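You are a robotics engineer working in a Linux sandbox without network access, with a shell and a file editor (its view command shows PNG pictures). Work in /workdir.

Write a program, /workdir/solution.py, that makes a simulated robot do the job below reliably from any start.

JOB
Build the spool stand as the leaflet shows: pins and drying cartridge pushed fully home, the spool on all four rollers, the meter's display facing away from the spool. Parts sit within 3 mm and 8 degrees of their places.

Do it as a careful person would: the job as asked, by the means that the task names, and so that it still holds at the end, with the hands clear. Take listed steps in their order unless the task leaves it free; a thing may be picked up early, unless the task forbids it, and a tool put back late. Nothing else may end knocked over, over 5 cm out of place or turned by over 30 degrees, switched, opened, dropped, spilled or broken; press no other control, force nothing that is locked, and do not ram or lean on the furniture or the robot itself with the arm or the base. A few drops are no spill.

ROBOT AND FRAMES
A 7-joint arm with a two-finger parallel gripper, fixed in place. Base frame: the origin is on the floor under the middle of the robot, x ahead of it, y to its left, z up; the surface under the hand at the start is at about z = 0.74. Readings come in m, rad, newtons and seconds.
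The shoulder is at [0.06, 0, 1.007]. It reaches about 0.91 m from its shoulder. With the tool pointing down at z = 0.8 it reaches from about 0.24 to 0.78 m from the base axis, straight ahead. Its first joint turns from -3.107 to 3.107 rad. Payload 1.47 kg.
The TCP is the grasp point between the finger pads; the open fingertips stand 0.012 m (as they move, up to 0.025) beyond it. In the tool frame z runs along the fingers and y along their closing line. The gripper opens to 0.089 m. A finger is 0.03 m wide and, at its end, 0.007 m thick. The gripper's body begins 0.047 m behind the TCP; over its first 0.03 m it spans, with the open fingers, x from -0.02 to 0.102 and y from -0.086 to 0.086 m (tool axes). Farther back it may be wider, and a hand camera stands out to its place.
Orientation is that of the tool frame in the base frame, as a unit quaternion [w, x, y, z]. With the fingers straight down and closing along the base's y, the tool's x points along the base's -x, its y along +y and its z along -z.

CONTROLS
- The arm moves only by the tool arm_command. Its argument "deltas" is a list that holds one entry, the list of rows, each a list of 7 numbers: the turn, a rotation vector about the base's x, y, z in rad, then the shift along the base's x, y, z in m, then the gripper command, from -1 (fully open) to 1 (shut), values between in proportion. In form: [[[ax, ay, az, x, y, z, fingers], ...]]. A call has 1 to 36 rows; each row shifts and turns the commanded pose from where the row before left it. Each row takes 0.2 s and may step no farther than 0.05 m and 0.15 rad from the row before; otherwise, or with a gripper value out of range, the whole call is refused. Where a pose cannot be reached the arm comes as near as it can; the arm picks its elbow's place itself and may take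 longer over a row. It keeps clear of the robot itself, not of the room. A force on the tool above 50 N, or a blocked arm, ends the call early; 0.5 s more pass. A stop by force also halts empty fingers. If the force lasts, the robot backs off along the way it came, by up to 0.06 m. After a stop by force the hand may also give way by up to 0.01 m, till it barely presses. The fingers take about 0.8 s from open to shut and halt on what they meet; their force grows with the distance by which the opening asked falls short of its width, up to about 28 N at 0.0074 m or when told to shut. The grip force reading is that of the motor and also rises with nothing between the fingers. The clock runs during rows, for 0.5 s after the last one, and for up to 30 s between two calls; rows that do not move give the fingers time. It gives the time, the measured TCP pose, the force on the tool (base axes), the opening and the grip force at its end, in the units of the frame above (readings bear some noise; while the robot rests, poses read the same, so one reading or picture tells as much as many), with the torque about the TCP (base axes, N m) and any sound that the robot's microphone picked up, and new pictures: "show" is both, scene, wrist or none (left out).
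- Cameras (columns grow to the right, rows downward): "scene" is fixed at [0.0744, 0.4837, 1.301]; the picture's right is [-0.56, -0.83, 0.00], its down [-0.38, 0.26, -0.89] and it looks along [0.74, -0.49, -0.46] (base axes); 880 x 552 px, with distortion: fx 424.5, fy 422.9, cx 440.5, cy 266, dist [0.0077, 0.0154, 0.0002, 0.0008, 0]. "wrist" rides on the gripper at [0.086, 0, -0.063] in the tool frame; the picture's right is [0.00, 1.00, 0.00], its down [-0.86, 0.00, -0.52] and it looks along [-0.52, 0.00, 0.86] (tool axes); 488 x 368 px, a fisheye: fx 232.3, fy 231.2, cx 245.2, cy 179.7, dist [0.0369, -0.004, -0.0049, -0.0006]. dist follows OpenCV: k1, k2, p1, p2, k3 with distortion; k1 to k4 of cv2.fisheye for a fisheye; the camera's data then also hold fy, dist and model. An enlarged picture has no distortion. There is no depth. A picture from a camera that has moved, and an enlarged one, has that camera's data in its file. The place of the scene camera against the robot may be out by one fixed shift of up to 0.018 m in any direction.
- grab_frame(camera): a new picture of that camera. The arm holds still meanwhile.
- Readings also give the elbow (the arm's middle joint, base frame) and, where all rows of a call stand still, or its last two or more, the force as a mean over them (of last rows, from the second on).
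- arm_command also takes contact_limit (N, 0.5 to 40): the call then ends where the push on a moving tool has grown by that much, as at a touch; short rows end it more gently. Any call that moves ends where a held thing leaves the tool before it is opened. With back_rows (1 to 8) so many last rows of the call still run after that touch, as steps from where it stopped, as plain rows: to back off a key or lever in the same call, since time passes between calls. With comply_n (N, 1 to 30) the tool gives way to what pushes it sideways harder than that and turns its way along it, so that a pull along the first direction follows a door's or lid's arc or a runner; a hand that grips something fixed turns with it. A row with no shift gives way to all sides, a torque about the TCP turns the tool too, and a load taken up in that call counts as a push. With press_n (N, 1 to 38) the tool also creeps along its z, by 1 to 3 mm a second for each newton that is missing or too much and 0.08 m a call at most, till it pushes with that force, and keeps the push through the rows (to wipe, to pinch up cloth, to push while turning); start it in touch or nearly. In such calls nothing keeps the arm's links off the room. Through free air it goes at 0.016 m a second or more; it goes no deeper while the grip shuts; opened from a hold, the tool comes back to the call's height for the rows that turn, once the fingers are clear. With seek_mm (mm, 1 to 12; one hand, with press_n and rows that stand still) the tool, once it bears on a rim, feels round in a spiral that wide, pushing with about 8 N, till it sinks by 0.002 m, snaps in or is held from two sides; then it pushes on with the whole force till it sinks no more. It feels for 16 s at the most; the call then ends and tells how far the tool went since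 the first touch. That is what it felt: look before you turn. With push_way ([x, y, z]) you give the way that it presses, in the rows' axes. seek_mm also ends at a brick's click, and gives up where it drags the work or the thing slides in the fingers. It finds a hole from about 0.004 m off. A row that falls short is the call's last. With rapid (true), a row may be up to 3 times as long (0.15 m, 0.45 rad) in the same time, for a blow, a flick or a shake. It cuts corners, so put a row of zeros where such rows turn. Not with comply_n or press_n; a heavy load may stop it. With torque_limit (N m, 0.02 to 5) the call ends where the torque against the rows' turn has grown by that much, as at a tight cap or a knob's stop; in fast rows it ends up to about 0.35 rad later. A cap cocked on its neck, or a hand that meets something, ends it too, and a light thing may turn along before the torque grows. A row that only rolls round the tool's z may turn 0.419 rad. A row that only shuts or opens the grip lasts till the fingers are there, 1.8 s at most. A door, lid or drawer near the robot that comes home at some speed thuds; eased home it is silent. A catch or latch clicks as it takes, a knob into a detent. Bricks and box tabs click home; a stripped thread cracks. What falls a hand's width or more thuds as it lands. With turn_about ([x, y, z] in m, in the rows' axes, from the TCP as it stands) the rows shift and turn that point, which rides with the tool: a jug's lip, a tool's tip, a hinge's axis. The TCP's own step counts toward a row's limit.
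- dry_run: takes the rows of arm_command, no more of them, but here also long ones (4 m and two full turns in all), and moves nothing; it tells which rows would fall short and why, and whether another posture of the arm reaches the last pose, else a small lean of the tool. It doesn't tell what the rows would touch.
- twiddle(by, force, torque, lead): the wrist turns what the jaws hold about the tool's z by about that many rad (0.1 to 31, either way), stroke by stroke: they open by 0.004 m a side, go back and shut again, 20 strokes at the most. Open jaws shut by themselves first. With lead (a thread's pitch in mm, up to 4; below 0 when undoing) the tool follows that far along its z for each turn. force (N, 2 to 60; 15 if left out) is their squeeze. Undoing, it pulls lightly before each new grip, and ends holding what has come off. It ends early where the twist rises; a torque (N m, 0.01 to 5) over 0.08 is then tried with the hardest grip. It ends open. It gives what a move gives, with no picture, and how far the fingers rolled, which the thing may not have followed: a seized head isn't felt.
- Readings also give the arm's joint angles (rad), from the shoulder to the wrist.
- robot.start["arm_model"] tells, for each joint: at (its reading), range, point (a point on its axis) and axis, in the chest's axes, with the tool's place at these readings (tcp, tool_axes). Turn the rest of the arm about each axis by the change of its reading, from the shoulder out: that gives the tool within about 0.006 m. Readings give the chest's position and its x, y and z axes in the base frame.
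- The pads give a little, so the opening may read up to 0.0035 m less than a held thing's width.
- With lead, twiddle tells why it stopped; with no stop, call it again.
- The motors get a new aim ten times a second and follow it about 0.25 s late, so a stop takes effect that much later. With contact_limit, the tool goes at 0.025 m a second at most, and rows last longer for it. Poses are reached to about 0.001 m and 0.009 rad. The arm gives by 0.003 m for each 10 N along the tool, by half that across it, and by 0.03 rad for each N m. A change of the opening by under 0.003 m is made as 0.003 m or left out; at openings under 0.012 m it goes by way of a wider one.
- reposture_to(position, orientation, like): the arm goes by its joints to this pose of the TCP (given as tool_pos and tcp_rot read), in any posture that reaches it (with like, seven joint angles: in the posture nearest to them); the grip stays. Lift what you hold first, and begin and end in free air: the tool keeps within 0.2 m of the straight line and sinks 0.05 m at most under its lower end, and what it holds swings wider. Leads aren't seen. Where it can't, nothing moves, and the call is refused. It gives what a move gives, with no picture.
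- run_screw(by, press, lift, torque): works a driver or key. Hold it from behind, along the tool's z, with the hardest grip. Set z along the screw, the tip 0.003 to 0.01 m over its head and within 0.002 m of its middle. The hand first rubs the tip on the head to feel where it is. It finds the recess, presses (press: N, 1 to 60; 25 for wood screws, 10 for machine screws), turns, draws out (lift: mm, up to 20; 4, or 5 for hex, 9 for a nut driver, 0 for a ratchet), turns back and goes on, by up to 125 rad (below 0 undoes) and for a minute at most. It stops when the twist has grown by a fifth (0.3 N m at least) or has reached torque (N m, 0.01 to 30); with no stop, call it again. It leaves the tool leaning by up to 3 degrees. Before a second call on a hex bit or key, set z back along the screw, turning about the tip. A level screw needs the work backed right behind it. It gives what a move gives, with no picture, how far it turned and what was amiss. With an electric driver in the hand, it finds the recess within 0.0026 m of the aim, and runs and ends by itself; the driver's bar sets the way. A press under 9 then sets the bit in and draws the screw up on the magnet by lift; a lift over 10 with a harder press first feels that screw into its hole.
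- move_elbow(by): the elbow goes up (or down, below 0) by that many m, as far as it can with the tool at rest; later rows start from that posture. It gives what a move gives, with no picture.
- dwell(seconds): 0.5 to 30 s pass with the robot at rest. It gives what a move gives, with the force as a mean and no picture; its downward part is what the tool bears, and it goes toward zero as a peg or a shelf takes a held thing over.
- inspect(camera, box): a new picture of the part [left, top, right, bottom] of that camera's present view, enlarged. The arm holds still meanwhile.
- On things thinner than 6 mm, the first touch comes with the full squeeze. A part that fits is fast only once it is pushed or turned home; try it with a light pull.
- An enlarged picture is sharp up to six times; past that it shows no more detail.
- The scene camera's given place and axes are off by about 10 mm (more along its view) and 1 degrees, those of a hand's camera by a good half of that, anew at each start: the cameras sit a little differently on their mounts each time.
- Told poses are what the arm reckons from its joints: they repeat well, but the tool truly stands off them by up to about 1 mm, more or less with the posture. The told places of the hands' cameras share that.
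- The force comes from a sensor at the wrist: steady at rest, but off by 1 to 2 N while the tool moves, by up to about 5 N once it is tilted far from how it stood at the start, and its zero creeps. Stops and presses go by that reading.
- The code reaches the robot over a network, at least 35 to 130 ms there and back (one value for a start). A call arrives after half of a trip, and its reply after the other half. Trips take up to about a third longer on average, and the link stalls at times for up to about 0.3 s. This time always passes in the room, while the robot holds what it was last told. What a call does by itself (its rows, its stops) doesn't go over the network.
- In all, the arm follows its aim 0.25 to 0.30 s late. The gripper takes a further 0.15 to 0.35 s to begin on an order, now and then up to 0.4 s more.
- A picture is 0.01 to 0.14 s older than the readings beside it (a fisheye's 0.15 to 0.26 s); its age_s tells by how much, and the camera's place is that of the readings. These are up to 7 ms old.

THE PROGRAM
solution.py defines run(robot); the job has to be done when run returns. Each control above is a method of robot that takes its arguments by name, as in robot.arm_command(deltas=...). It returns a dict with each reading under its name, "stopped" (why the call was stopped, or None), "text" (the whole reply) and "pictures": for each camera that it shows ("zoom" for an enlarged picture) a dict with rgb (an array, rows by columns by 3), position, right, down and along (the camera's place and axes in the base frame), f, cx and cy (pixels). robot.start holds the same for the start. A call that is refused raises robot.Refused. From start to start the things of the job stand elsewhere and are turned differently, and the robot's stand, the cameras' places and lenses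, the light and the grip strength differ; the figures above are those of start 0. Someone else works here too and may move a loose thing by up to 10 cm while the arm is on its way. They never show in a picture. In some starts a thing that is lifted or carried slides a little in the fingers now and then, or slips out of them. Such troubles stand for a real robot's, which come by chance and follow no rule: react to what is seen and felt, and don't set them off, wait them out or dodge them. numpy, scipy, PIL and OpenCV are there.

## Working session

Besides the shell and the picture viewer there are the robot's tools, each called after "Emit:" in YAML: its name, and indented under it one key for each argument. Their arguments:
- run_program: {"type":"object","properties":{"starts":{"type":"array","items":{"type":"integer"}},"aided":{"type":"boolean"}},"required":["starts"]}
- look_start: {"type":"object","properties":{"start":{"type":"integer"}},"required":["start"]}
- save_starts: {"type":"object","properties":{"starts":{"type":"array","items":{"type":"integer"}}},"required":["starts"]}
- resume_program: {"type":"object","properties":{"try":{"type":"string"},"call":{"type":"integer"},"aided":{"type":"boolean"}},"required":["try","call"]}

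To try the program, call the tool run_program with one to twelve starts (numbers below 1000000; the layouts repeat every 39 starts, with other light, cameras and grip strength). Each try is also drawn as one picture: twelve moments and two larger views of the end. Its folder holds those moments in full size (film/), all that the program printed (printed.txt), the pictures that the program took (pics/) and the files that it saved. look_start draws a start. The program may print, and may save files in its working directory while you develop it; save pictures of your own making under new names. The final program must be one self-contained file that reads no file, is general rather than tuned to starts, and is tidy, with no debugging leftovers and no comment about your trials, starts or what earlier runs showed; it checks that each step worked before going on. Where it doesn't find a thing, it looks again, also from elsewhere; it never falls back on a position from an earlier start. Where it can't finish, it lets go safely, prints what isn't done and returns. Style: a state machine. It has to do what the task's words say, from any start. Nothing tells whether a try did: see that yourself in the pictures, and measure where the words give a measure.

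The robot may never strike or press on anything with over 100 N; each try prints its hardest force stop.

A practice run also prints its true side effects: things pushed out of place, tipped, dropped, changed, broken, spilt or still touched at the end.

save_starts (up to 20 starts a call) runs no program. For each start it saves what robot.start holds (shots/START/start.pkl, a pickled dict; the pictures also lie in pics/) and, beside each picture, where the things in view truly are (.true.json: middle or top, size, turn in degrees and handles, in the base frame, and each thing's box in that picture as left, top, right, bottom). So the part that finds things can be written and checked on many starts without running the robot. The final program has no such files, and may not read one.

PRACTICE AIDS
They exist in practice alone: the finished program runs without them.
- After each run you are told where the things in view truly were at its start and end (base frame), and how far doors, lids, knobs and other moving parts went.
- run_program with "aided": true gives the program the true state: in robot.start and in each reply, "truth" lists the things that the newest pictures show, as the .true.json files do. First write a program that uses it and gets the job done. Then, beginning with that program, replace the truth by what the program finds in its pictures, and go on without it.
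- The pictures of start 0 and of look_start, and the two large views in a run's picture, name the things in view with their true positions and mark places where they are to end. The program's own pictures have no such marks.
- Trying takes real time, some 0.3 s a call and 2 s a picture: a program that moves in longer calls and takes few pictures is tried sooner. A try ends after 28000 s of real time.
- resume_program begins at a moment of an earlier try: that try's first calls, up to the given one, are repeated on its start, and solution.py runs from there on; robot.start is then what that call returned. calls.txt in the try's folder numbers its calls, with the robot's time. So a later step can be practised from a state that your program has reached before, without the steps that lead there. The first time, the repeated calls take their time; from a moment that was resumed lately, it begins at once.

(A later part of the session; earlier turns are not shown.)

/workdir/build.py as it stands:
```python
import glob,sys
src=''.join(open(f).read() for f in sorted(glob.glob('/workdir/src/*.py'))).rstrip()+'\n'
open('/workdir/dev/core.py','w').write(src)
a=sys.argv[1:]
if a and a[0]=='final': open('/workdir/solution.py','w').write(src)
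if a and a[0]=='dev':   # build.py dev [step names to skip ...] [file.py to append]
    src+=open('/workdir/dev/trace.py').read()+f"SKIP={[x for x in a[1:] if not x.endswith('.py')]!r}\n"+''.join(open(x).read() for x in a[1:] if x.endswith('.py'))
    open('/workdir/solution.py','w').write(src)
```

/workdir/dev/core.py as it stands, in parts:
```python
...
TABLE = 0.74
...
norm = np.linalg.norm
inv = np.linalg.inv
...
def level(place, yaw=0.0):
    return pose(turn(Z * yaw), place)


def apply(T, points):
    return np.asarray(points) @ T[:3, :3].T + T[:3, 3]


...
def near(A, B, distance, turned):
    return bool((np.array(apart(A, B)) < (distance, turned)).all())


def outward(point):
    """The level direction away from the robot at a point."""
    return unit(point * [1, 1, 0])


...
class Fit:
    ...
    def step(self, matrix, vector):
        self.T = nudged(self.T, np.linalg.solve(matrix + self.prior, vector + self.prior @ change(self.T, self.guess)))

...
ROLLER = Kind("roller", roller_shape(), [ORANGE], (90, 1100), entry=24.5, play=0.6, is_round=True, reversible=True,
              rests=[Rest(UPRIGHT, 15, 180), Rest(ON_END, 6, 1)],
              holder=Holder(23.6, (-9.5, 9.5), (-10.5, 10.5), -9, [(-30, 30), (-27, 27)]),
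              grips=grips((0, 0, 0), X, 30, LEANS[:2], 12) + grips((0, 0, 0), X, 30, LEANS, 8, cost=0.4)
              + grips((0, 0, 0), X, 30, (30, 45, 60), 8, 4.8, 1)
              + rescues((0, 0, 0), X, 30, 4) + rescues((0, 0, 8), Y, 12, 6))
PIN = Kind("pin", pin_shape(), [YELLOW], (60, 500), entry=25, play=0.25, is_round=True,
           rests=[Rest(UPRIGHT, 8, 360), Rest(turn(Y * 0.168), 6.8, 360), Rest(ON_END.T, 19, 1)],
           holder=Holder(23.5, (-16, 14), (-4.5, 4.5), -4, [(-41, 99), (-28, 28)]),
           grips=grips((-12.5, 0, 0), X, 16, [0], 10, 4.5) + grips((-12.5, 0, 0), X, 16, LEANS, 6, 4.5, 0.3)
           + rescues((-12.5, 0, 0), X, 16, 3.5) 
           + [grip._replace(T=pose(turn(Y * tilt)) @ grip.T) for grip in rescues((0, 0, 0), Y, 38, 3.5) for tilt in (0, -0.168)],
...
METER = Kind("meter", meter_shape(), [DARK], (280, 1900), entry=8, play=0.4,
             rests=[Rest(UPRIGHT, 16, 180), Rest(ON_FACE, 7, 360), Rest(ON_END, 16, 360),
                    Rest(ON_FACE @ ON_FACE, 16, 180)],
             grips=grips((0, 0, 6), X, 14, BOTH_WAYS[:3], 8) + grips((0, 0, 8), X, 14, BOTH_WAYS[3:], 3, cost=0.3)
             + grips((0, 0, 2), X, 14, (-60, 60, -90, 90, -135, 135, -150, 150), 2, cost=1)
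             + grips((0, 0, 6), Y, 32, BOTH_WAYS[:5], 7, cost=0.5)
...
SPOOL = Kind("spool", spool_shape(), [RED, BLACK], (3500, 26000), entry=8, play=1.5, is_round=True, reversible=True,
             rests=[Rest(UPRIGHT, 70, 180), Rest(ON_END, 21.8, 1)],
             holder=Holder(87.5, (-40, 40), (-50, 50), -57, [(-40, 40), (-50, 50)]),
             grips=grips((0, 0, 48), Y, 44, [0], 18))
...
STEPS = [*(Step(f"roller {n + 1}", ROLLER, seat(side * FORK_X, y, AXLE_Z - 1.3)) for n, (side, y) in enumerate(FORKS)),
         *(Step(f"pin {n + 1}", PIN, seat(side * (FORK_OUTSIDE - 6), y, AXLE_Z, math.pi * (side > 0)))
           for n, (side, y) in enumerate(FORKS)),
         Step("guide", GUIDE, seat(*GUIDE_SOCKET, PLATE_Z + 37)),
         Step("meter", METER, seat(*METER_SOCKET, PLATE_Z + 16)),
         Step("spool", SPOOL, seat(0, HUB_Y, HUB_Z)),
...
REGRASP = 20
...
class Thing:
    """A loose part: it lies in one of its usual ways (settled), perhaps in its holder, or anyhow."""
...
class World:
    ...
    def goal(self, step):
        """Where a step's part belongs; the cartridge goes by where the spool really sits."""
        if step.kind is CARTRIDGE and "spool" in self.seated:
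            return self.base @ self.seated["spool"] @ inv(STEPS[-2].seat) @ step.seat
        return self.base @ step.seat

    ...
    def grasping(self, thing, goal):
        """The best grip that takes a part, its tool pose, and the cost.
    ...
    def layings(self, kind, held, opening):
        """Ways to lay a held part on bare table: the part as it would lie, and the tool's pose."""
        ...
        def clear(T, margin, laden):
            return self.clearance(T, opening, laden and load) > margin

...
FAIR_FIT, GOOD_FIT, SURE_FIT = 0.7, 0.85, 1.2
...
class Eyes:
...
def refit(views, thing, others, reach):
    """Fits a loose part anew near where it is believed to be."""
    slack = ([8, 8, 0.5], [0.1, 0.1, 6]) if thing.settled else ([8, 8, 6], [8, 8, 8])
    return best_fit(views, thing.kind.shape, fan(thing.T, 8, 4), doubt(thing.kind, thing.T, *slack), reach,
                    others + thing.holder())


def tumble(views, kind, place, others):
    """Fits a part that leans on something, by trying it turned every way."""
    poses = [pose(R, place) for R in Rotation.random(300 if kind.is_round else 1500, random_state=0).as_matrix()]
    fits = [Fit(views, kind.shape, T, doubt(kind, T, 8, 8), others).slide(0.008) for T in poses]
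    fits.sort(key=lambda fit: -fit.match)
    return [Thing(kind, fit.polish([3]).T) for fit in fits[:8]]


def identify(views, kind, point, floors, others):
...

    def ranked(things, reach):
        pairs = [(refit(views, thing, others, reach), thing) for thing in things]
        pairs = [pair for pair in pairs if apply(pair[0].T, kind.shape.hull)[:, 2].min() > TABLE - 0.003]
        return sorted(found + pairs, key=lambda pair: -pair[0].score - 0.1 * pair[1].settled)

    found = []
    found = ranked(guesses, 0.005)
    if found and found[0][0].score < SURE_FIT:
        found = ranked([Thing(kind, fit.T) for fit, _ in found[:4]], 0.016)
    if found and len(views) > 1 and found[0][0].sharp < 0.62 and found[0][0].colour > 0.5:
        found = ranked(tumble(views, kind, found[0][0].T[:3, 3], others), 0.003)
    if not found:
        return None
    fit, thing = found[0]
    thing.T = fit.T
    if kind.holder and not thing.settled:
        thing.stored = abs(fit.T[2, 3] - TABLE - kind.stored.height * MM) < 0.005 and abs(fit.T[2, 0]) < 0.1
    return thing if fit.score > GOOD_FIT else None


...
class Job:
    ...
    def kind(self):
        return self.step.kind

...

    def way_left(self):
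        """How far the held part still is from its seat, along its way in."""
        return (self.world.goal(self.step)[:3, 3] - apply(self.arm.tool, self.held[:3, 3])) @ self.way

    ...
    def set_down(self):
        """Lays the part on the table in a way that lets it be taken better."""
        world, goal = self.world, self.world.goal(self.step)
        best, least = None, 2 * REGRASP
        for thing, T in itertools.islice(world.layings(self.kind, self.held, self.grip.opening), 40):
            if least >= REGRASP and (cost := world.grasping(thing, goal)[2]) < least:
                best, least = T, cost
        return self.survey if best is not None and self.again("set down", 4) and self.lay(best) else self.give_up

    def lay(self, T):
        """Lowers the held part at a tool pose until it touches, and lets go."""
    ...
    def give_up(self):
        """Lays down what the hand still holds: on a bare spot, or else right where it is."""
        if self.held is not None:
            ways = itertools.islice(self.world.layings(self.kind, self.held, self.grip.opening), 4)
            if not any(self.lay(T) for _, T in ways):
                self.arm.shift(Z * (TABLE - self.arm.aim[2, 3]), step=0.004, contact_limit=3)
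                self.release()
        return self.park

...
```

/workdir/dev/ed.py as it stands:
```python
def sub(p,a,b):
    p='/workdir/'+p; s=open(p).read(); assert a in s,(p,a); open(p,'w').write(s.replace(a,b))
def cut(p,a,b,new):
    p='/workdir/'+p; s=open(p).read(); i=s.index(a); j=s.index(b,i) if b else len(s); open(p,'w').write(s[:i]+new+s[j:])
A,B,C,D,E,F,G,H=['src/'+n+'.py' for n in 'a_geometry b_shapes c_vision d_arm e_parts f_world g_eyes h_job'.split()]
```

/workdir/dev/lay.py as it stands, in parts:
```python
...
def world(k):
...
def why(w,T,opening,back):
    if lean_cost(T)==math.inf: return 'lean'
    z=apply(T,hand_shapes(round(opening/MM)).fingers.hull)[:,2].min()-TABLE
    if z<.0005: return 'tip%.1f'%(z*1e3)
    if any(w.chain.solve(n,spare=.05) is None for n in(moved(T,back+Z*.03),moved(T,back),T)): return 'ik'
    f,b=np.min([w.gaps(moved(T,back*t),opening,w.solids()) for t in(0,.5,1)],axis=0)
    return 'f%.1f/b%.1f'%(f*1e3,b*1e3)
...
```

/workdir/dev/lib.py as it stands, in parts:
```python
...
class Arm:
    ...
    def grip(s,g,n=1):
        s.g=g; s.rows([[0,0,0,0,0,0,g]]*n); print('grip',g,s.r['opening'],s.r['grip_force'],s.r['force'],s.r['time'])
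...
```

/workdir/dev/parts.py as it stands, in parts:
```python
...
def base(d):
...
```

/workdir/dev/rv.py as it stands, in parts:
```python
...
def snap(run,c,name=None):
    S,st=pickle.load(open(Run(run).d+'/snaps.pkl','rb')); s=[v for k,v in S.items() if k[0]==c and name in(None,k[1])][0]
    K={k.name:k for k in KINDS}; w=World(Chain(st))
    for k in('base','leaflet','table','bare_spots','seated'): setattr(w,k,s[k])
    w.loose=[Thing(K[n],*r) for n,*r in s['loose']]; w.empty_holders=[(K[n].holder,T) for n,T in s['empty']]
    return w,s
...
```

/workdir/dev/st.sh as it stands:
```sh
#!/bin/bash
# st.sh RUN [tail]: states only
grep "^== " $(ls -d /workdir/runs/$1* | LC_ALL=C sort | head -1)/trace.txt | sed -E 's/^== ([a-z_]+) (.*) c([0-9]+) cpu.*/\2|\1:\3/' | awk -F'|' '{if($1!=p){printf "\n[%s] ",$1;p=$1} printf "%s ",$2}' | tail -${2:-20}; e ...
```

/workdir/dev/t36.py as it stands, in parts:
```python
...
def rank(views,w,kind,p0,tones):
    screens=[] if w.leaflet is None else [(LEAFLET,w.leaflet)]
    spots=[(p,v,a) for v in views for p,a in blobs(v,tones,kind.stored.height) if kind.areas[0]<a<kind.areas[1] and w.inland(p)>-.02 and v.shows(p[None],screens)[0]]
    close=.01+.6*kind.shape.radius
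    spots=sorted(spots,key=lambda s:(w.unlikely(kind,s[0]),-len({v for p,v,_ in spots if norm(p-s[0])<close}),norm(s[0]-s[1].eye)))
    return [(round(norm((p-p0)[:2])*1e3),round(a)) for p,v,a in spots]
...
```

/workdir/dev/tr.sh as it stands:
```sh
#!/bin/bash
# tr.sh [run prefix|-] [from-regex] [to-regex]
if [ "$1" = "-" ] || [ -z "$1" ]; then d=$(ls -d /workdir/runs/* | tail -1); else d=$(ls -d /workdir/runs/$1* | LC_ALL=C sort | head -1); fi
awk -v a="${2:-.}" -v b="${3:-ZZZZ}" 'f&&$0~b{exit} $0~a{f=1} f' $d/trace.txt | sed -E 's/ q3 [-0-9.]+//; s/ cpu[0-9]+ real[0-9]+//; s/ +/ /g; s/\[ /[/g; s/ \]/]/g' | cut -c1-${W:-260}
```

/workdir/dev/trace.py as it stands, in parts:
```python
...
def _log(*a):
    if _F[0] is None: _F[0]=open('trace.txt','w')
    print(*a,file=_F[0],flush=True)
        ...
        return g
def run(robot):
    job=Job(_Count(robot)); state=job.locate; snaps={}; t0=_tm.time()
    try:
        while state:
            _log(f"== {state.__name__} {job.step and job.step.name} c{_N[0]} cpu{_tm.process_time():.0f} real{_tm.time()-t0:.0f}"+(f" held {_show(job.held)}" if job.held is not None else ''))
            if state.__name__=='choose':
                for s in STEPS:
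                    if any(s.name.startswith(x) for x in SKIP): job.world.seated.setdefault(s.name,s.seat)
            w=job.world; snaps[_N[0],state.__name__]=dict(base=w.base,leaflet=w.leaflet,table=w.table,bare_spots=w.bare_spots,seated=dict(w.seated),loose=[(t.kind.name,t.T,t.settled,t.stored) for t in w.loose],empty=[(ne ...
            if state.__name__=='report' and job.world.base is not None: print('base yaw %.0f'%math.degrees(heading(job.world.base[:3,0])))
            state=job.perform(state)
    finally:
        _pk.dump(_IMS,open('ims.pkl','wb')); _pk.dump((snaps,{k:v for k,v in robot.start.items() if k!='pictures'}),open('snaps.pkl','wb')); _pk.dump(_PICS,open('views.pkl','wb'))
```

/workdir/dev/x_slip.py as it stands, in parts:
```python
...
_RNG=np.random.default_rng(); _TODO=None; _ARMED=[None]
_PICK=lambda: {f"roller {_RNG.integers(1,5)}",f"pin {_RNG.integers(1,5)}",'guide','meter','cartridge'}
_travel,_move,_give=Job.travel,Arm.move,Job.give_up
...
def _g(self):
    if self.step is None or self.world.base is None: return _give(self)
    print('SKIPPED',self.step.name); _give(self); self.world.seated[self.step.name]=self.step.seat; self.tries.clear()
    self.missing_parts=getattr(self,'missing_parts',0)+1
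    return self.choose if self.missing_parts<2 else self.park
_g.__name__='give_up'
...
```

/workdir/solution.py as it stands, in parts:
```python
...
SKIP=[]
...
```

```bash
cd /workdir; cat > dev/e1.py <<'E'
from ed import *
cut(G,'    def ranked(','    fit, thing = found[0]\n','''    def rank(pair):
        sunk = apply(pair[0].T, kind.shape.hull)[:, 2].min() < TABLE - 0.003
        return sunk - pair[0].score - 0.1 * pair[1].settled

    def refits(things, reach):
        return [(refit(views, thing, others, reach), thing) for thing in things]

    found = sorted(refits(guesses, 0.005), key=rank)
    if found[0][0].score < SURE_FIT:
        found = sorted(found + refits([Thing(kind, fit.T) for fit, _ in found[:4]], 0.016), key=rank)
    if len(views) > 1 and found[0][0].sharp < 0.62 and found[0][0].colour > 0.5:
        found = sorted(found + refits(tumble(views, kind, found[0][0].T[:3, 3], others), 0.003), key=rank)
''')
E
PYTHONPATH=dev python3 dev/e1.py; python3 build.py; (cd dev; python3 t42.py 033_start51 033_start49 | grep -E " 2 "); dev/st.sh 033_start49 | cut -c1-700;  W=170 dev/tr.sh 033_start49 "HARNESS let go of guide" "== release guide" | grep -E "identify|settled|==|sight_held|refit|w1[0-9]|left" | head -60
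```

```text
033_start51 255 meter 2 1.18 -> ('1.19', True, '[677.8 -13.1 746.3] [ 90.    0.  -50.9]') 8s
033_start51 54 roller 2 0.75 -> ('1.44', False, '[ 464.3 -178.5  758. ] [ 73.9 -54.6 135.2]') 14s
033_start49 234 meter 2 1.15 -> ('1.15', True, '[454.9 325.2 756.2] [158.2  90.  133.8]') 8s
033_start49 298 cartridge 2 1.11 -> ('1.11', True, '[535.5 308.4 767.6] [ 0.1  6.2 84.6]') 9s
033_start49 187 guide 2 0.85 -> ('0.85', True, '[462.8 608.6 748.8] [  0.   88.2 -45.7]') 40s

[None] locate:0 calibrate:5 survey:20 choose:61 
[roller 1] draw_base:61 choose:61 reach:61 grasp:65 lift:67 carry:69 align:70 lower_in:74 release:77 check:79 choose:80 
[roller 2] reach:80 grasp:84 lift:86 carry:88 align:89 lower_in:93 release:96 check:98 choose:99 
[roller 3] reach:99 grasp:103 lift:105 carry:107 align:108 lower_in:112 release:115 check:117 choose:118 
[roller 4] reach:118 grasp:122 lift:124 carry:126 lost:128 survey:130 choose:143 draw_base:143 choose:143 reach:143 grasp:147 lift:149 carry:151 align:153 lower_in:157 release:160 check:162 choose:163 
[pin 1] reach:163 grasp:167 lift:169 carry:171 align:172 slide_in:176 release:185 check:187 press_home:188 check:195 choose:196 
[pin 2] reach:196 grasp:200 lift:202 carry:204 align:205 slide_in:209 release:218 check:220 press_home:221 check:228 choose:229 
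[pin 3] reach:229 grasp:234 lift:236 carry:238 lost:240 survey:242 choose:255 draw_base:255 choose:255 reach:255 grasp:259 lift:261 carry:263 align:266 slide_in:270 carry:274 align:276 slide_in:280 release:289 check:291 press_home:292 check:299 choose:300 
[pin 4] reach:300 grasp:304 lift:306 carry:308 set_down:308 survey:312 choose:325 draw_base:325 choose:325 reach:325 grasp:329 lift:331 carry:333 align:336 slide_in:340 release:349 check:351 press_home:352 check:359 choose:360 
[guide] reach:360 grasp:363 lift:365 carry:367 lost:369 survey:371 choose:384 draw_base:384 choose:384 reach:384 grasp:388 lift:390 carry:392 set_down:392 survey:398 survey:417 choose:440 draw_base:440 choose:440 reach:440 grasp:444 lift:446 carry:448 set_down:448 survey:454 choose:467 draw_base:467 choose:467 reach:467 grasp:471 lift:473 carry:475 lost:480 survey:482 choose:495 draw_base:495 choose:495 reach:495 grasp:499 lift:501 carry:503 align:505 lower_in:509 release:512 check:514 choose:515 
[meter] reach:515 grasp:519 lift:521 carry:523 lost:525 survey:527 choose:540 draw_base:540 choose:540 reach:540 grasp:544 lift:546 carry:548 set_down:548 survey:555 choose:575 draw_base:575 choose:575 reach:575 grasp:579 lift:581 carry:583 set_down:583 survey:587 choose:606 draw_base:606 choose:606 reach:606 grasp:610 lift:612 carry:614 set_down:614 survey:618 choose:629 draw_base:629 choose:629 reach:629 grasp:633 lift:635 carry:637 align:638 lower_in:642 release:648 check:650 choose:653 
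[spool] reach:653 grasp:657 lift:659 carry:661 align:663 lower_in:667 release:670 check:672 choose:673 
[cartridge] reach:673 grasp:677 lift:679 carry:681 lost:683 survey:685 choose:698 draw_base:698 choose:698 reach:698 grasp:702 lift:704 carry:706 align:708 slide_in:712 release:721 check:723 press_home:724 check:732 choose:733 
[None] review:733 park:737 report:738 
== lost guide c369 held [-0.3 -0.3 36.6] [-179.7 -0.2 179.8]
== survey guide c371
 #175 identify guide [449.2 287.5 746.] [90. -0. -147.6] d [-0.5 -0.9 0. -0. 0. -62.4] m1.11 s0.81 c0.89 seen1.00 = 1.26
 settled True stored False others [(1.11, 10), (0.98, 6), (0.88, 10), (0.8, 10)]
 #176 identify guide [449.5 287.6 746.6] [90. -0. -147.6] d [-0.3 -0.8 0.2 0. 0. 6.5] m1.54 s0.84 c0.75 seen1.00 = 1.21
 settled True stored False others [(0.88, 6), (0.75, 9), (0.73, 10), (0.7, 12)]
== choose guide c384
== draw_base guide c384
== choose guide c384
== reach guide c384
 #177 refit guide [449.7 287.2 746.5] [90. -0. -147.7] d [0.1 -0.4 -0.1 -0. -0. 68.7] m0.57 s0.85 c0.79 seen1.00 = 1.24
== grasp guide c388
 c390 t806 1 [444.4 294.2 770.4] e [-1. 0.2 -0.5] 9 F [0.7, 1.5, 0.5] w18.0/18 q7 2.6 
== lift guide c390 held [-11.6 0. 22.9] [-135. 0. 90.]
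 c391 t808 4 [445.1 294.6 790.6] e [-0.3 0.6 -0.3] 10 F [0.7, 1.4, 0.2] w18.0/15 q7 2.5 
 #178 sight_held guide [449.6 287.7 766.2] [90.3 -0.1 -147.3] d [0.2 -0. -0.1 -0.2 0.6 0.2] m0.92 s0.64 c0.71 seen0.60 = 0.99
 #179 sight_held guide [449.3 288.5 764.8] [92.7 -0.2 -147.4] d [-1.1 2.2 -2.1 22.3 17.5 -1.8] m1.32 s0.74 c0.93 seen0.71 = 1.20
 #180 sight_held guide [449.5 288.2 763.9] [87.7 -0.3 -147.4] d [2.9 -4. -1.2 -139.4 -84.4 -1.8] m1.25 s0.79 c0.94 seen0.70 = 1.26
== carry guide c392 held [-13.1 -0.2 23.4] [-132.6 0.2 90.]
== set_down guide c392 held [-13.1 -0.2 23.4] [-132.6 0.2 90.]
 c393 t820 33 [439.5 574.7 990.6] e [-0.7 0.6 -0.3] 10 F [-0.4, -2.8, -2.6] w18.0/15 q7 -1.1 
 c395 t831 7 [465.6 604.8 786.3] e [1. -1.1 -0.8] 3 F [-0.5, -2.9, -2.5] w18.0/15 q7 -1.8 
 c396 t834 14 [465.9 605.3 770.6] e [1.3 -0.6 -0.1] 6 F [-0.3, -2.8, -2.3] w18.0/15 q7 -1.8 STOP
== survey guide c398
 #186 identify guide [461.5 610.6 746.] [90. -0. 45.2] d [-0.6 0.4 -0. 0. 0. -48.9] m0.74 s0.81 c0.87 seen1.00 = 1.24
 settled True stored False others [(0.9, 6), (0.85, 10), (0.85, 10), (0.53, 41)]
 #187 identify guide [461.3 609.8 746.3] [90. 0. 44.9] d [-0. -0. 0.4 0. 0. 15.] m1.28 s0.42 c0.85 seen1.00 = 0.85
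 settled True stored False others [(0.84, 9), (0.88, 6), (0.88, 9), (0.81, 6)]
== survey guide c417
 #194 identify guide [461.4 610.5 746.] [90. -0. 45.2] d [-0.2 0.4 -0. 0. -0. 20.2] m1.23 s0.81 c0.86 seen1.00 = 1.24
 settled True stored False others [(0.89, 6), (0.82, 10), (0.78, 10), (0.51, 42)]
 #195 identify guide [461.7 610.4 745.7] [90. -0. 45.2] d [-0.3 0.8 -0.2 0.1 0. -49.1] m0.72 s0.83 c0.87 seen1.00 = 1.26
 settled True stored False others [(0.92, 5), (0.82, 9), (0.76, 8), (0.35, 37)]
== choose guide c440
== draw_base guide c440
== choose guide c440
== reach guide c440
 #196 refit guide [461.8 610.4 745.6] [90. -0. 45.1] d [0.1 0.1 -0.1 0. 0. 68.1] m0.70 s0.79 c0.88 seen1.00 = 1.23
== grasp guide c444
 c446 t974 1 [462.6 609.4 770.6] e [-0.2 -0. 0.] 7 F [0.0, -2.3, -1.8] w18.0/17 q7 1.4 
== lift guide c446 held [11.3 -0. 22.4] [-120. 0. -90.]
 c447 t975 4 [462.6 609.5 790.7] e [-0.2 0.1 0.1] 7 F [-0.1, -2.4, -1.8] w18.0/18 q7 1.4 
 #197 sight_held guide [461.4 610.7 766.6] [89.6 0.3 45.5] d [0. 0.2 1. -6.9 -6.8 5.4] m1.28 s0.88 c0.95 seen0.82 = 1.36
== carry guide c448 held [10.6 -0.2 21.7] [-120.6 -0.2 -90.3]
== set_down guide c448 held [10.6 -0.2 21.7] [-120.6 -0.2 -90.3]
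 c449 t983 31 [477.3 322.8 794.3] e [0.2 -0.3 -0.3] 6 F [-0.4, -3.5, -3.3] w18.0/15 q7 -2.0 
 c451 t986 2 [476.9 322.9 794.] e [-0.2 -0.2 0.1] 4 F [-0.4, -3.5, -3.2] w18.0/15 q7 -2.3 
 c452 t988 14 [477. 322.9 781.] e [-0.1 -0.2 0.] 4 F [-0.3, -3.7, -2.8] w18.0/15 q7 -2.4 STOP
== survey guide c454
 #202 identify guide [459.5 341. 777.] [-0. 0. 45.3] d [0.7 -0.5 -0. -0.1 -0.1 22.6] m1.64 s0.86 c0.84 seen1.00 = 1.28
 settled True stored False others [(1.28, 37), (1.2, 41), (1.2, 41), (0.73, 10)]
 #203 identify guide [459. 340.6 776.5] [-0. 0. 45.3] d [-0.2 0.2 -0.4 -0.2 -0.1 93.2] m1.40 s0.81 c0.83 seen1.00 = 1.22
 settled True stored False others [(1.21, 37), (0.92, 40), (0.87, 40), (0.45, 11)]
== choose guide c467
== draw_base guide c467
== choose guide c467
== reach guide c467
 #204 refit guide [459. 341.1 776.5] [-0. 0. 45.1] d [0. 0.4 -0. -0.2 -0.2 -73.9] m1.29 s0.92 c0.98 seen1.00 = 1.41
== grasp guide c471
 c473 t1043 1 [459. 341.3 814.] e [-0. 0.2 0.3] 3 F [0.5, -0.9, -0.4] w12.1/18 q7 0.0 
```

```bash
cd /workdir; W=190 dev/tr.sh 033_start49 "== grasp guide c471" "== choose guide c495" | grep -vE "^ settled" | head -30; W=190 dev/tr.sh 033_start49 "== lost meter" "== release meter" | grep -E "identify|== (lift|set_down)"
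```

```text
== grasp guide c471
 c472 t1041 5 [459. 341.4 814.1] e [-0. 0.3 0.4] 5 F [0.3, -0.8, -0.5] w24.0/0 q7 0.0 
 c473 t1043 1 [459. 341.3 814.] e [-0. 0.2 0.3] 3 F [0.5, -0.9, -0.4] w12.1/18 q7 0.0 
== lift guide c473 held [0. 0. 37.2] [180. 0. 0.]
 c474 t1044 4 [458.6 341.6 833.6] e [-0.4 0.5 -0.1] 5 F [0.6, -0.8, -0.6] w12.1/18 q7 0.0 
 #205 sight_held guide [458.5 341.8 796.1] [-0.5 -0.2 45.3] d [-0.2 0.1 -0.3 -6.7 -6.4 2.] m1.17 s0.88 c0.56 seen0.82 = 1.16
== carry guide c475 held [-0.1 -0.2 37.5] [179.5 -0. -0.1]
 c476 t1048 14 [344. 464. 853.9] e [-1. 0.7 0.2] 4 F [0.6, -0.8, -0.4] w8.3/0 q7 -0.7 STOP stopped in row 14: the held thing left the tool; the commanded pose is now the measured one
 slip pic 206 None
 slip pic 207 None
 slip pic 208 None
 slip pic 209 None
== lost guide c480 held [-0.1 -0.2 37.5] [179.5 -0. -0.1]
 c481 t1049 1 [344.1 463.9 854.] e [-0.9 0.6 0.3] 4 F [0.7, -0.8, -0.4] w24.5/0 q7 -0.7 
 c482 t1050 2 [344.2 464.1 884.2] e [-0.8 0.8 0.5] 6 F [0.4, -0.6, -0.5] w24.5/0 q7 -0.7 
== survey guide c482
 c483 t1054 17 [23.1 476.3 1093.6] e [-1. 0. -0.2] 7 F [-0.2, -2.2, -1.4] w24.5/0 q7 -0.5 
 c485 t1057 2 [24.4 477. 1094.3] e [0.3 0.7 0.5] 3 F [-0.3, -2.3, -1.3] w24.5/0 q7 0.0 
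 c487 t1059 9 [236.3 414.7 1094.8] e [0.4 0.2 1.] 7 F [-0.1, -1.3, -0.4] w24.5/0 q7 0.1 
 c489 t1062 9 [396.9 264.5 1094.2] e [-0.2 0.4 0.4] 7 F [0.0, -0.2, 0.4] w24.5/0 q7 0.1 
 c491 t1064 9 [473.6 57. 1094.8] e [0.1 -0.2 1.] 6 F [0.4, 0.8, 0.9] w24.5/0 q7 0.1 
 #210 find_base base [428.8 459.9 740.8] [0. 0. -72.4] d [25.2 0.6 0.8 0.1 -0.2 -7.8] m1.12 s0.69 c0.79 seen1.00 = 1.09
 leaflet [630. 520. 740.] [0. 0. -54.]
 c493 t1071 15 [395.5 483. 1094.6] e [0.2 0.6 0.8] 6 F [0.5, -0.8, -0.1] w24.5/0 q7 0.2 
 c494 t1078 5 [395. 482.8 939.6] e [-0.3 0.4 0.5] 9 F [0.5, -0.9, -0.2] w24.5/0 q7 0.2 
 #215 identify guide [353.8 441.8 786.1] [-0.7 -0.4 104.4] d [2.8 3.3 4.6 10.5 -10.5 44.8] m0.96 s0.94 c0.48 seen0.90 = 1.18
 #233 identify meter [453.4 324.2 753.3] [50.9 89.5 26.9] d [-1.4 -0.9 -2.6 3.8 -8.2 73.3] m0.93 s0.93 c0.87 seen1.00 = 1.37
 #234 identify meter [454.9 325.1 756.1] [155. 90. 130.6] d [0.3 0. 0. 0. 0. -6.6] m1.25 s0.72 c0.86 seen1.00 = 1.15
== lift meter c546 held [5.7 0. 27.9] [-180. -45. -180.]
== set_down meter c548 held [5.1 -0.3 29.9] [-179.1 -48. 179.1]
 #244 identify meter [188.6 669.5 756.] [125.1 90. -54.7] d [-0.2 -0.1 0. -0.1 -0.1 -65.7] m0.97 s0.85 c0.73 seen1.00 = 1.22
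 #245 identify meter [189.1 669.4 756.7] [-122.8 90. 57.5] d [0. -0.2 0.5 0.1 -0.1 5.1] m1.51 s0.87 c0.87 seen1.00 = 1.30
== lift meter c581 held [5.7 0. 27.9] [-180. -45. -180.]
== set_down meter c583 held [5.4 -0.3 31.] [-179.1 -48.1 179.2]
 #256 identify meter [158.9 638. 753.6] [-65. 89.4 114.5] d [0.5 -1.2 -2.4 8.9 4.1 -9.8] m1.18 s0.92 c0.72 seen1.00 = 1.28
 #257 identify meter [158.7 638.3 754.7] [-167.7 89.9 12.2] d [0.2 -0.7 -1.1 0.6 -2. -72.3] m0.92 s0.86 c0.76 seen1.00 = 1.24
== lift meter c612 held [5.7 0. 27.9] [180. -45. 180.]
== set_down meter c614 held [5.7 -0.3 28.] [-179.6 -45. 179.5]
 #265 identify meter [460.8 338.7 755.9] [0. -0. 134.9] d [-0.1 -0.2 -0.1 -0.1 0.1 -19.5] m1.40 s0.89 c0.93 seen1.00 = 1.36
 #266 identify meter [460.8 338.7 755.9] [0. 0. 134.9] d [0. -0.3 -0.2 -0.1 0. 50.3] m1.06 s0.87 c0.85 seen1.00 = 1.30
== lift meter c635 held [0. 0. 23.2] [180. 0. -0.]
```

```bash
cd /workdir/dev; cat > t44.py <<'E'
from lay import *
for c in (548,583,614):
    w,s=snap('033_start49',c,'set_down'); held=s['held']; goal=w.goal(STEPS[9])
    handy = outward(w.base[:3, 3]) * 0.45
    print(c,len(w.bare_spots),[tuple(np.round(p[:2]*100).astype(int).tolist()) for p in sorted(w.bare_spots,key=lambda p:norm((p-handy)[:2]))[:24]])
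    print([(tuple(np.round(t.T[:3,3]*1e3-[0,0,740]).astype(int).tolist()),round(T[2,2],2),round(w.grasping(t,goal)[2],1)) for t,T in itertools.islice(w.layings(METER,held,.044),12)])
    G=level((.46,.33,TABLE+.019),0)
    print([why(w,level((.46,.33,TABLE+.019),y)@inv(held),.044,Z*.05) for y in np.arange(8)*math.pi/4])
E
python3 t44.py | sed 's/np.float64//g'
```

```text
548 327 [(52, 28), (55, 28), (40, 58), (58, 25), (43, 61), (61, 25), (46, 61), (58, 16), (61, 22), (7, 55), (13, 61), (55, 10), (49, 61), (58, 13), (64, 25), (16, 64), (7, 58), (46, 64), (10, 61), (64, 22), (55, 7), (58, 10), (13, 64), (19, 67)]
[((520, 280, 16), (-0.74), (41.1)), ((520, 280, 16), (-0.74), (24.5)), ((520, 280, 16), (-0.74), (24.5)), ((580, 160, 16), (-0.74), (24.5)), ((580, 160, 16), (-0.74), (24.5)), ((580, 160, 16), (-0.74), (24.5)), ((580, 160, 16), (-0.74), (24.5)), ((550, 100, 16), (-0.74), (25.5)), ((550, 100, 16), (-0.74), (24.5)), ((550, 100, 16), (-0.74), (24.5)), ((550, 100, 16), (-0.74), (24.5)), ((550, 100, 16), (-0.74), (24.5))]
['ik', 'ik', 'f15.9/b-3.3', 'f15.9/b0.4', 'f15.9/b-17.4', 'ik', 'f15.9/b-7.4', 'f15.9/b-16.0']
583 363 [(46, 34), (46, 31), (49, 34), (49, 31), (52, 31), (52, 28), (55, 28), (58, 25), (43, 61), (61, 25), (46, 61), (58, 16), (61, 22), (22, 64), (7, 55), (13, 61), (55, 10), (52, 7), (58, 13), (64, 25), (16, 64), (7, 58), (46, 64), (10, 61)]
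[((460, 340, 16), (-0.74), (41.0)), ((460, 340, 16), (-0.74), (41.0)), ((460, 340, 16), (-0.74), (24.5)), ((460, 340, 16), (-0.74), (24.7)), ((520, 280, 16), (-0.74), (41.1)), ((520, 280, 16), (-0.74), (24.5)), ((520, 280, 16), (-0.74), (24.5)), ((580, 160, 16), (-0.74), (24.5)), ((580, 160, 16), (-0.74), (24.5)), ((580, 160, 16), (-0.74), (24.5)), ((580, 160, 16), (-0.74), (24.5)), ((550, 100, 16), (-0.74), (25.5))]
['ik', 'ik', 'f16.9/b-2.8', 'f16.9/b1.1', 'f16.9/b-17.6', 'ik', 'f16.9/b-7.9', 'f16.9/b-15.4']
614 351 [(46, 34), (46, 31), (49, 34), (49, 31), (52, 31), (52, 28), (55, 28), (58, 25), (43, 61), (61, 25), (46, 61), (58, 16), (61, 22), (7, 55), (13, 61), (55, 10), (49, 61), (58, 13), (64, 25), (16, 64), (7, 58), (46, 64), (10, 61), (64, 22)]
[((460, 340, 16), (-0.71), (0.1)), ((460, 340, 16), (-0.71), (0.1)), ((460, 340, 16), (-0.71), (41.0)), ((460, 340, 16), (-0.71), (24.5)), ((460, 340, 16), (-0.71), (24.7)), ((520, 280, 16), (-0.71), (0.2)), ((520, 280, 16), (-0.71), (0.2)), ((520, 280, 16), (-0.71), (41.1)), ((520, 280, 16), (-0.71), (24.5)), ((520, 280, 16), (-0.71), (24.5)), ((580, 160, 16), (-0.71), (0.1)), ((580, 160, 16), (-0.71), (0.2))]
['ik', 'ik', 'f15.9/b-2.4', 'f15.9/b5.1', 'f15.9/b-19.8', 'ik', 'f15.9/b-5.6', 'f15.9/b-10.5']
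```

```bash
cd /workdir; cat > dev/e1.py <<'E'
from ed import *
sub(H,'''    def way_left(self):''','''    def layings(self):
        """Ways to lay the held part down; if it has turned just a little in the fingers, it will right itself."""
        meant = inv(self.grip.T)
        return self.world.layings(self.kind, meant if near(meant, self.held, 0.005, 0.1) else self.held, self.grip.opening)

    def way_left(self):''')
sub(H,'''itertools.islice(world.layings(self.kind, self.held, self.grip.opening), 40):
            if least >= REGRASP and (cost := world.grasping(thing, goal)[2]) < least:''','''itertools.islice(self.layings(), 40):
            if least >= REGRASP - 1 and (cost := world.grasping(thing, goal)[2]) < least - 1:''')
sub(H,'''best, least = None, 2 * REGRASP
''','''best, least = None, 2 * REGRASP + 1
''')
sub(H,'''            ways = itertools.islice(self.world.layings(self.kind, self.held, self.grip.opening), 4)
            if not any(self.lay(T) for _, T in ways):''','''            if not any(self.lay(T) for _, T in itertools.islice(self.layings(), 4)):''')
sub(H,"least >= REGRASP - 1 and","least >= REGRASP and")
sub('dev/x_slip.py','''{f"roller {_RNG.integers(1,5)}",f"pin {_RNG.integers(1,5)}",'guide','meter','cartridge'}''','''{*(f"{k} {n}" for k in('roller','pin') for n in _RNG.choice([1,2,3,4],2,replace=False)),_RNG.choice(['guide','meter']),_RNG.choice(['spool','cartridge'])}''')
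sub('dev/x_slip.py',"self.missing_parts<2","self.missing_parts<3 and self.step.kind is not SPOOL")
sub('dev/x_slip.py',"self.tries.clear()\n","self.tries.clear()\n    if self.step.kind in (ROLLER,PIN): SKIP.extend(['spool','cartridge'])\n")
sub('dev/trace.py',"def run(robot):\n","_print=print\ndef print(*a,**k):\n    if 'file' in k or not str(a[0]).startswith(('Fitted','The roller sl','The pin sl')): _print(*a,**k)\n    else: _log(*a)\ndef run(robot):\n")
E
PYTHONPATH=dev python3 dev/e1.py; python3 build.py dev dev/x_slip.py; python3 -c "import solution"
```

```text
(no output)
```

Emit:
run_program:
  starts: [45,54,55,56,57,59]

```text
start 45: the program ran to its end; ended at 2875 s after 929 calls; force stops 0; side effects: ss roller left0 on the floor; picture: runs/034_start45/film.png
truly, at the start (base frame, m): roller stand base middle [0.392, 0.346, 0.766], turned 98.0 degrees; orange roller middle [0.207, 0.416, 0.764], turned 74.0 degrees; yellow axle pin middle [0.14, 0.435, 0.764], turned 164.0 degrees; orange roller middle [0.222, 0.47, 0.764], turned 74.0 degrees; yellow axle pin middle [0.156, 0.489, 0.764], turned 164.0 degrees; orange roller middle [0.417, 0.126, 0.764], turned 43.0 degrees; yellow axle pin middle [0.464, 0.076, 0.764], turned 133.0 degrees; orange roller middle [0.458, 0.165, 0.764], turned 43.0 degrees; yellow axle pin middle [0.505, 0.115, 0.764], turned 133.0 degrees; small red spool middle [0.307, 0.59, 0.828], turned -24.0 degrees; white drying cartridge middle [0.597, 0.288, 0.776], turned 117.0 degrees; green filament guide middle [0.697, 0.067, 0.782], turned -32.0 degrees; damp meter middle [0.627, 0.158, 0.756], turned 21.0 degrees; roller holder middle [0.465, 0.116, 0.751], turned -47.0 degrees; guide holder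 middle [0.681, 0.041, 0.746], turned -32.0 degrees; cartridge rest middle [0.595, 0.292, 0.748], turned -63.0 degrees
truly, at the end (base frame, m): 
let go: roller 2 19 25 [0.394 0.387 0.83 ]
let go: roller 3 16 25 [0.276 0.314 0.795]
SKIPPED roller 4
let go: pin 1 12 15 [0.426 0.256 0.796]
let go: pin 2 17 23 [0.372 0.432 0.892]
SKIPPED pin 3
let go: meter 8 23 [0.539 0.257 0.8  ]
The meter slipped out of the fingers.
SKIPPED pin 3
base yaw 98
The spool stand is built.

start 54: the program ran to its end; ended at 1793 s after 691 calls; force stops 0; side effects: none; picture: runs/034_start54/film.png
truly, at the start (base frame, m): roller stand base middle [0.328, 0.465, 0.766], turned 176.0 degrees; orange roller middle [0.083, 0.454, 0.764], turned 42.0 degrees; yellow axle pin middle [0.038, 0.506, 0.764], turned 132.0 degrees; orange roller middle [0.125, 0.491, 0.764], turned 42.0 degrees; yellow axle pin middle [0.079, 0.543, 0.764], turned 132.0 degrees; orange roller middle [0.385, 0.287, 0.764], turned 46.0 degrees; yellow axle pin middle [0.435, 0.239, 0.764], turned 136.0 degrees; orange roller middle [0.424, 0.328, 0.764], turned 46.0 degrees; yellow axle pin middle [0.474, 0.28, 0.764], turned 136.0 degrees; small red spool middle [0.199, 0.68, 0.828], turned -38.0 degrees; white drying cartridge middle [0.545, 0.374, 0.776], turned 122.0 degrees; green filament guide middle [0.666, 0.269, 0.782], turned -47.0 degrees; damp meter middle [0.48, 0.113, 0.756], turned -25.0 degrees; roller holder middle [0.078, 0.503, 0.751], turned -48.0 degrees; spool chock middle [0.199, 0.68, 0.756], turned -35.0 degrees
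truly, at the end (base frame, m): roller stand base middle [0.326, 0.464, 0.766], turned 175.0 degrees; orange roller middle [0.341, 0.397, 0.783], turned -95.0 degrees; yellow axle pin middle [0.348, 0.397, 0.784], turned -94.0 degrees; orange roller middle [0.3, 0.4, 0.783], turned 85.0 degrees; yellow axle pin middle [0.3, 0.481, 0.784], turned 86.0 degrees; orange roller middle [0.307, 0.48, 0.783], turned 85.0 degrees; yellow axle pin middle [0.46, 0.4, 0.759], turned -172.0 degrees; orange roller middle [0.347, 0.477, 0.783], turned 90.0 degrees; yellow axle pin middle [0.354, 0.476, 0.784], turned 85.0 degrees; small red spool middle [0.199, 0.68, 0.828], turned -38.0 degrees; white drying cartridge middle [0.545, 0.374, 0.776], turned 122.0 degrees; green filament guide middle [0.362, 0.538, 0.789], turned 175.0 degrees; roller holder middle [0.433, 0.28, 0.751], turned -44.0 degrees; cartridge rest middle [0.543, 0.378, 0.748], turned -58.0 degrees; guide holder middle [0.644, 0.249, 0.746], turned -47.0 degrees; leaflet middle [0.588, 0.669, 0.873], turned -52.0 degrees
let go: roller 2 9 27 [0.191 0.427 0.81 ]
let go: roller 4 14 22 [0.242 0.429 0.824]
let go: pin 1 1 16 [0.492 0.297 0.797]
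let go: pin 3 2 13 [0.441 0.274 0.798]
SKIPPED pin 4
let go: meter 22 48 [0.129 0.25  0.795]
The meter slipped out of the fingers.
SKIPPED meter
SKIPPED pin 4
base yaw 176
Not done: meter.

start 55: the program ran to its end; ended at 1196 s after 582 calls; force stops 0; side effects: none; picture: runs/034_start55/film.png
truly, at the start (base frame, m): roller stand base middle [0.335, 0.401, 0.766], turned -31.0 degrees; orange roller middle [0.127, 0.526, 0.764], turned 37.0 degrees; yellow axle pin middle [0.087, 0.581, 0.764], turned 126.0 degrees; orange roller middle [0.173, 0.559, 0.764], turned 37.0 degrees; yellow axle pin middle [0.132, 0.615, 0.764], turned 126.0 degrees; orange roller middle [0.448, 0.28, 0.764], turned 22.0 degrees; yellow axle pin middle [0.475, 0.216, 0.764], turned 112.0 degrees; orange roller middle [0.5, 0.301, 0.764], turned 22.0 degrees; yellow axle pin middle [0.527, 0.237, 0.764], turned 112.0 degrees; small red spool middle [0.378, 0.627, 0.828], turned -45.0 degrees; white drying cartridge middle [0.578, 0.464, 0.776], turned 128.0 degrees; green filament guide middle [0.72, 0.313, 0.782], turned -22.0 degrees; damp meter middle [0.556, 0.125, 0.756], turned -169.0 degrees; spool chock middle [0.378, 0.627, 0.756], turned -42.0 degrees; roller holder middle [0.126, 0.575, 0.751], turned -54.0 degrees; roller holder middle [0.49, 0.254, 0.751], turned -68.0 degrees
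truly, at the end (base frame, m): roller stand base middle [0.337, 0.4, 0.766], turned -32.0 degrees; orange roller middle [0.354, 0.466, 0.783], turned -122.0 degrees; yellow axle pin middle [0.348, 0.469, 0.784], turned 58.0 degrees; orange roller middle [0.389, 0.444, 0.783], turned 58.0 degrees; yellow axle pin middle [0.305, 0.402, 0.784], turned 58.0 degrees; orange roller middle [0.311, 0.398, 0.783], turned -122.0 degrees; yellow axle pin middle [0.395, 0.44, 0.784], turned 58.0 degrees; orange roller middle [0.345, 0.376, 0.783], turned 58.0 degrees; yellow axle pin middle [0.352, 0.372, 0.784], turned 58.0 degrees; small red spool middle [0.348, 0.422, 0.855], turned -123.0 degrees; white drying cartridge middle [0.358, 0.416, 0.854], turned -75.0 degrees; green filament guide middle [0.27, 0.351, 0.789], turned 147.0 degrees; damp meter middle [0.319, 0.32, 0.768], turned -33.0 degrees; roller holder middle [0.127, 0.575, 0.751], turned -54.0 degrees; roller holder middle [0.489, 0.253, 0.751], turned -68.0 degrees; spool chock middle [0.38, 0.642, 0.756], turned -41.0 degrees
let go: roller 3 26 30 [0.346 0.465 0.832]
let go: roller 4 6 22 [0.28  0.472 0.787]
let go: pin 2 8 14 [0.401 0.301 0.782]
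let go: pin 4 4 24 [0.379 0.292 0.781]
let go: meter 18 22 [0.33  0.31  0.812]
The meter slipped out of the fingers.
let go: spool 8 15 [0.357 0.49  0.942]
The spool slipped out of the fingers.
base yaw -33
The spool stand is built.

start 56: the program ran to its end; ended at 1683 s after 781 calls; force stops 0; side effects: none; picture: runs/034_start56/film.png
truly, at the start (base frame, m): roller stand base middle [0.4, 0.485, 0.766], turned -64.0 degrees; orange roller middle [0.146, 0.559, 0.764], turned 39.0 degrees; yellow axle pin middle [0.102, 0.612, 0.764], turned 129.0 degrees; orange roller middle [0.189, 0.594, 0.764], turned 39.0 degrees; yellow axle pin middle [0.146, 0.648, 0.764], turned 129.0 degrees; orange roller middle [0.427, 0.309, 0.764], turned 51.0 degrees; yellow axle pin middle [0.481, 0.266, 0.764], turned 141.0 degrees; orange roller middle [0.462, 0.353, 0.764], turned 51.0 degrees; yellow axle pin middle [0.516, 0.309, 0.764], turned 141.0 degrees; small red spool middle [0.351, 0.718, 0.828], turned -34.0 degrees; white drying cartridge middle [0.593, 0.419, 0.776], turned 124.0 degrees; green filament guide middle [0.663, 0.246, 0.782], turned -57.0 degrees; damp meter middle [0.664, 0.354, 0.756], turned 56.0 degrees; roller holder middle [0.476, 0.306, 0.751], turned -39.0 degrees; guide holder middle [0.638, 0.23, 0.746], turned -57.0 degrees; cartridge rest middle [0.591, 0.422, 0.748], turned -56.0 degrees
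truly, at the end (base frame, m): roller stand base middle [0.393, 0.494, 0.766], turned -57.0 degrees; orange roller middle [0.436, 0.547, 0.783], turned 33.0 degrees; yellow axle pin middle [0.432, 0.553, 0.784], turned -147.0 degrees; orange roller middle [0.458, 0.513, 0.783], turned -147.0 degrees; yellow axle pin middle [0.395, 0.463, 0.784], turned -146.0 degrees; orange roller middle [0.392, 0.469, 0.783], turned 33.0 degrees; yellow axle pin middle [0.366, 0.508, 0.784], turned 33.0 degrees; orange roller middle [0.369, 0.503, 0.783], turned -145.0 degrees; yellow axle pin middle [0.462, 0.507, 0.784], turned 33.0 degrees; small red spool middle [0.316, 0.594, 0.768], turned -52.0 degrees; white drying cartridge middle [0.593, 0.419, 0.776], turned 124.0 degrees; green filament guide middle [0.312, 0.477, 0.789], turned -57.0 degrees; damp meter middle [0.344, 0.428, 0.768], turned -57.0 degrees; roller holder middle [0.142, 0.607, 0.751], turned -51.0 degrees; spool chock middle [0.351, 0.718, 0.756], turned -31.0 degrees
let go: roller 3 4 24 [0.225 0.587 0.79 ]
let go: roller 4 18 25 [0.453 0.533 0.84 ]
let go: pin 1 14 28 [0.325 0.401 0.796]
let go: pin 4 5 10 [0.483 0.41  0.791]
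let go: guide 3 29 [0.608 0.277 0.83 ]
The guide slipped out of the fingers.
let go: spool 13 17 [0.402 0.52  0.936]
The spool slipped out of the fingers.
SKIPPED spool
base yaw -57
Not done: cartridge.

start 57: the program ran to its end; ended at 1241 s after 473 calls; force stops 0; side effects: none; picture: runs/034_start57/film.png
truly, at the start (base frame, m): roller stand base middle [0.303, 0.48, 0.766], turned 135.0 degrees; orange roller middle [0.047, 0.503, 0.764], turned 38.0 degrees; yellow axle pin middle [0.005, 0.557, 0.764], turned 127.0 degrees; orange roller middle [0.091, 0.537, 0.764], turned 38.0 degrees; yellow axle pin middle [0.049, 0.592, 0.764], turned 127.0 degrees; orange roller middle [0.344, 0.318, 0.764], turned 42.0 degrees; yellow axle pin middle [0.39, 0.267, 0.764], turned 132.0 degrees; orange roller middle [0.385, 0.356, 0.764], turned 42.0 degrees; yellow axle pin middle [0.432, 0.305, 0.764], turned 132.0 degrees; small red spool middle [0.228, 0.701, 0.828], turned -49.0 degrees; white drying cartridge middle [0.503, 0.431, 0.776], turned 130.0 degrees; green filament guide middle [0.549, 0.199, 0.782], turned -70.0 degrees; damp meter middle [0.228, 0.258, 0.756], turned 110.0 degrees; roller holder middle [0.391, 0.308, 0.751], turned -48.0 degrees; roller holder middle [0.045, 0.551, 0.751], turned -53.0 degrees; cartridge rest middle [0.5, 0.435, 0.748], turned -50.0 degrees
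truly, at the end (base frame, m): roller stand base middle [0.303, 0.481, 0.766], turned 135.0 degrees; orange roller middle [0.272, 0.421, 0.783], turned -136.0 degrees; yellow axle pin middle [0.277, 0.416, 0.784], turned -135.0 degrees; orange roller middle [0.3, 0.506, 0.783], turned 45.0 degrees; yellow axle pin middle [0.295, 0.51, 0.784], turned -135.0 degrees; orange roller middle [0.328, 0.477, 0.783], turned 46.0 degrees; yellow axle pin middle [0.387, 0.27, 0.762], turned 54.0 degrees; orange roller middle [0.243, 0.449, 0.783], turned -135.0 degrees; yellow axle pin middle [0.333, 0.472, 0.784], turned 45.0 degrees; small red spool middle [0.228, 0.701, 0.828], turned -49.0 degrees; white drying cartridge middle [0.503, 0.431, 0.776], turned 130.0 degrees; green filament guide middle [0.549, 0.199, 0.782], turned -70.0 degrees; damp meter middle [0.228, 0.258, 0.756], turned 110.0 degrees; roller holder middle [0.044, 0.551, 0.751], turned -52.0 degrees
let go: roller 1 11 21 [0.412 0.48  0.784]
let go: roller 4 14 37 [0.34  0.378 0.783]
let go: pin 2 2 31 [0.377 0.282 0.797]
let go: pin 3 19 28 [0.238 0.397 0.82 ]
The robot refused a call: it found no way there; nothing moved
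The robot refused a call: it found no way there; nothing moved
The robot refused a call: it found no way there; nothing moved
The robot refused a call: it found no way there; nothing moved
base yaw 136
Not done: pin 4, guide, meter, spool, cartridge.

start 59: the program ran to its end; ended at 2066 s after 735 calls; force stops 0; side effects: none; picture: runs/034_start59/film.png
truly, at the start (base frame, m): roller stand base middle [0.54, 0.076, 0.766], turned -53.0 degrees; orange roller middle [0.372, 0.326, 0.764], turned -9.0 degrees; yellow axle pin middle [0.383, 0.394, 0.764], turned 80.0 degrees; orange roller middle [0.427, 0.316, 0.764], turned -9.0 degrees; yellow axle pin middle [0.439, 0.384, 0.764], turned 80.0 degrees; orange roller middle [0.372, -0.086, 0.764], turned 4.0 degrees; yellow axle pin middle [0.377, -0.155, 0.764], turned 94.0 degrees; orange roller middle [0.428, -0.082, 0.764], turned 4.0 degrees; yellow axle pin middle [0.433, -0.151, 0.764], turned 94.0 degrees; small red spool middle [0.6, 0.269, 0.828], turned -73.0 degrees; white drying cartridge middle [0.571, -0.122, 0.776], turned 86.0 degrees; green filament guide middle [0.56, -0.299, 0.782], turned -119.0 degrees; damp meter middle [0.32, -0.232, 0.756], turned 20.0 degrees; roller holder middle [0.403, -0.124, 0.751], turned -86.0 degrees; cartridge rest middle [0.571, -0.117, 0.748], turned -94.0 degrees; guide holder middle [0.534, -0.285, 0.746], turned -119.0 degrees
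truly, at the end (base frame, m): 
let go: roller 2 1 22 [ 0.378 -0.081  0.794]
let go: roller 4 11 31 [0.377 0.162 0.81 ]
let go: pin 2 13 17 [ 0.554 -0.032  0.784]
let go: pin 3 17 21 [0.505 0.166 0.784]
SKIPPED pin 3
SKIPPED pin 4
let go: guide 25 39 [ 0.384 -0.076  0.885]
The guide slipped out of the fingers.
SKIPPED guide
base yaw -53
Not done: meter.
```

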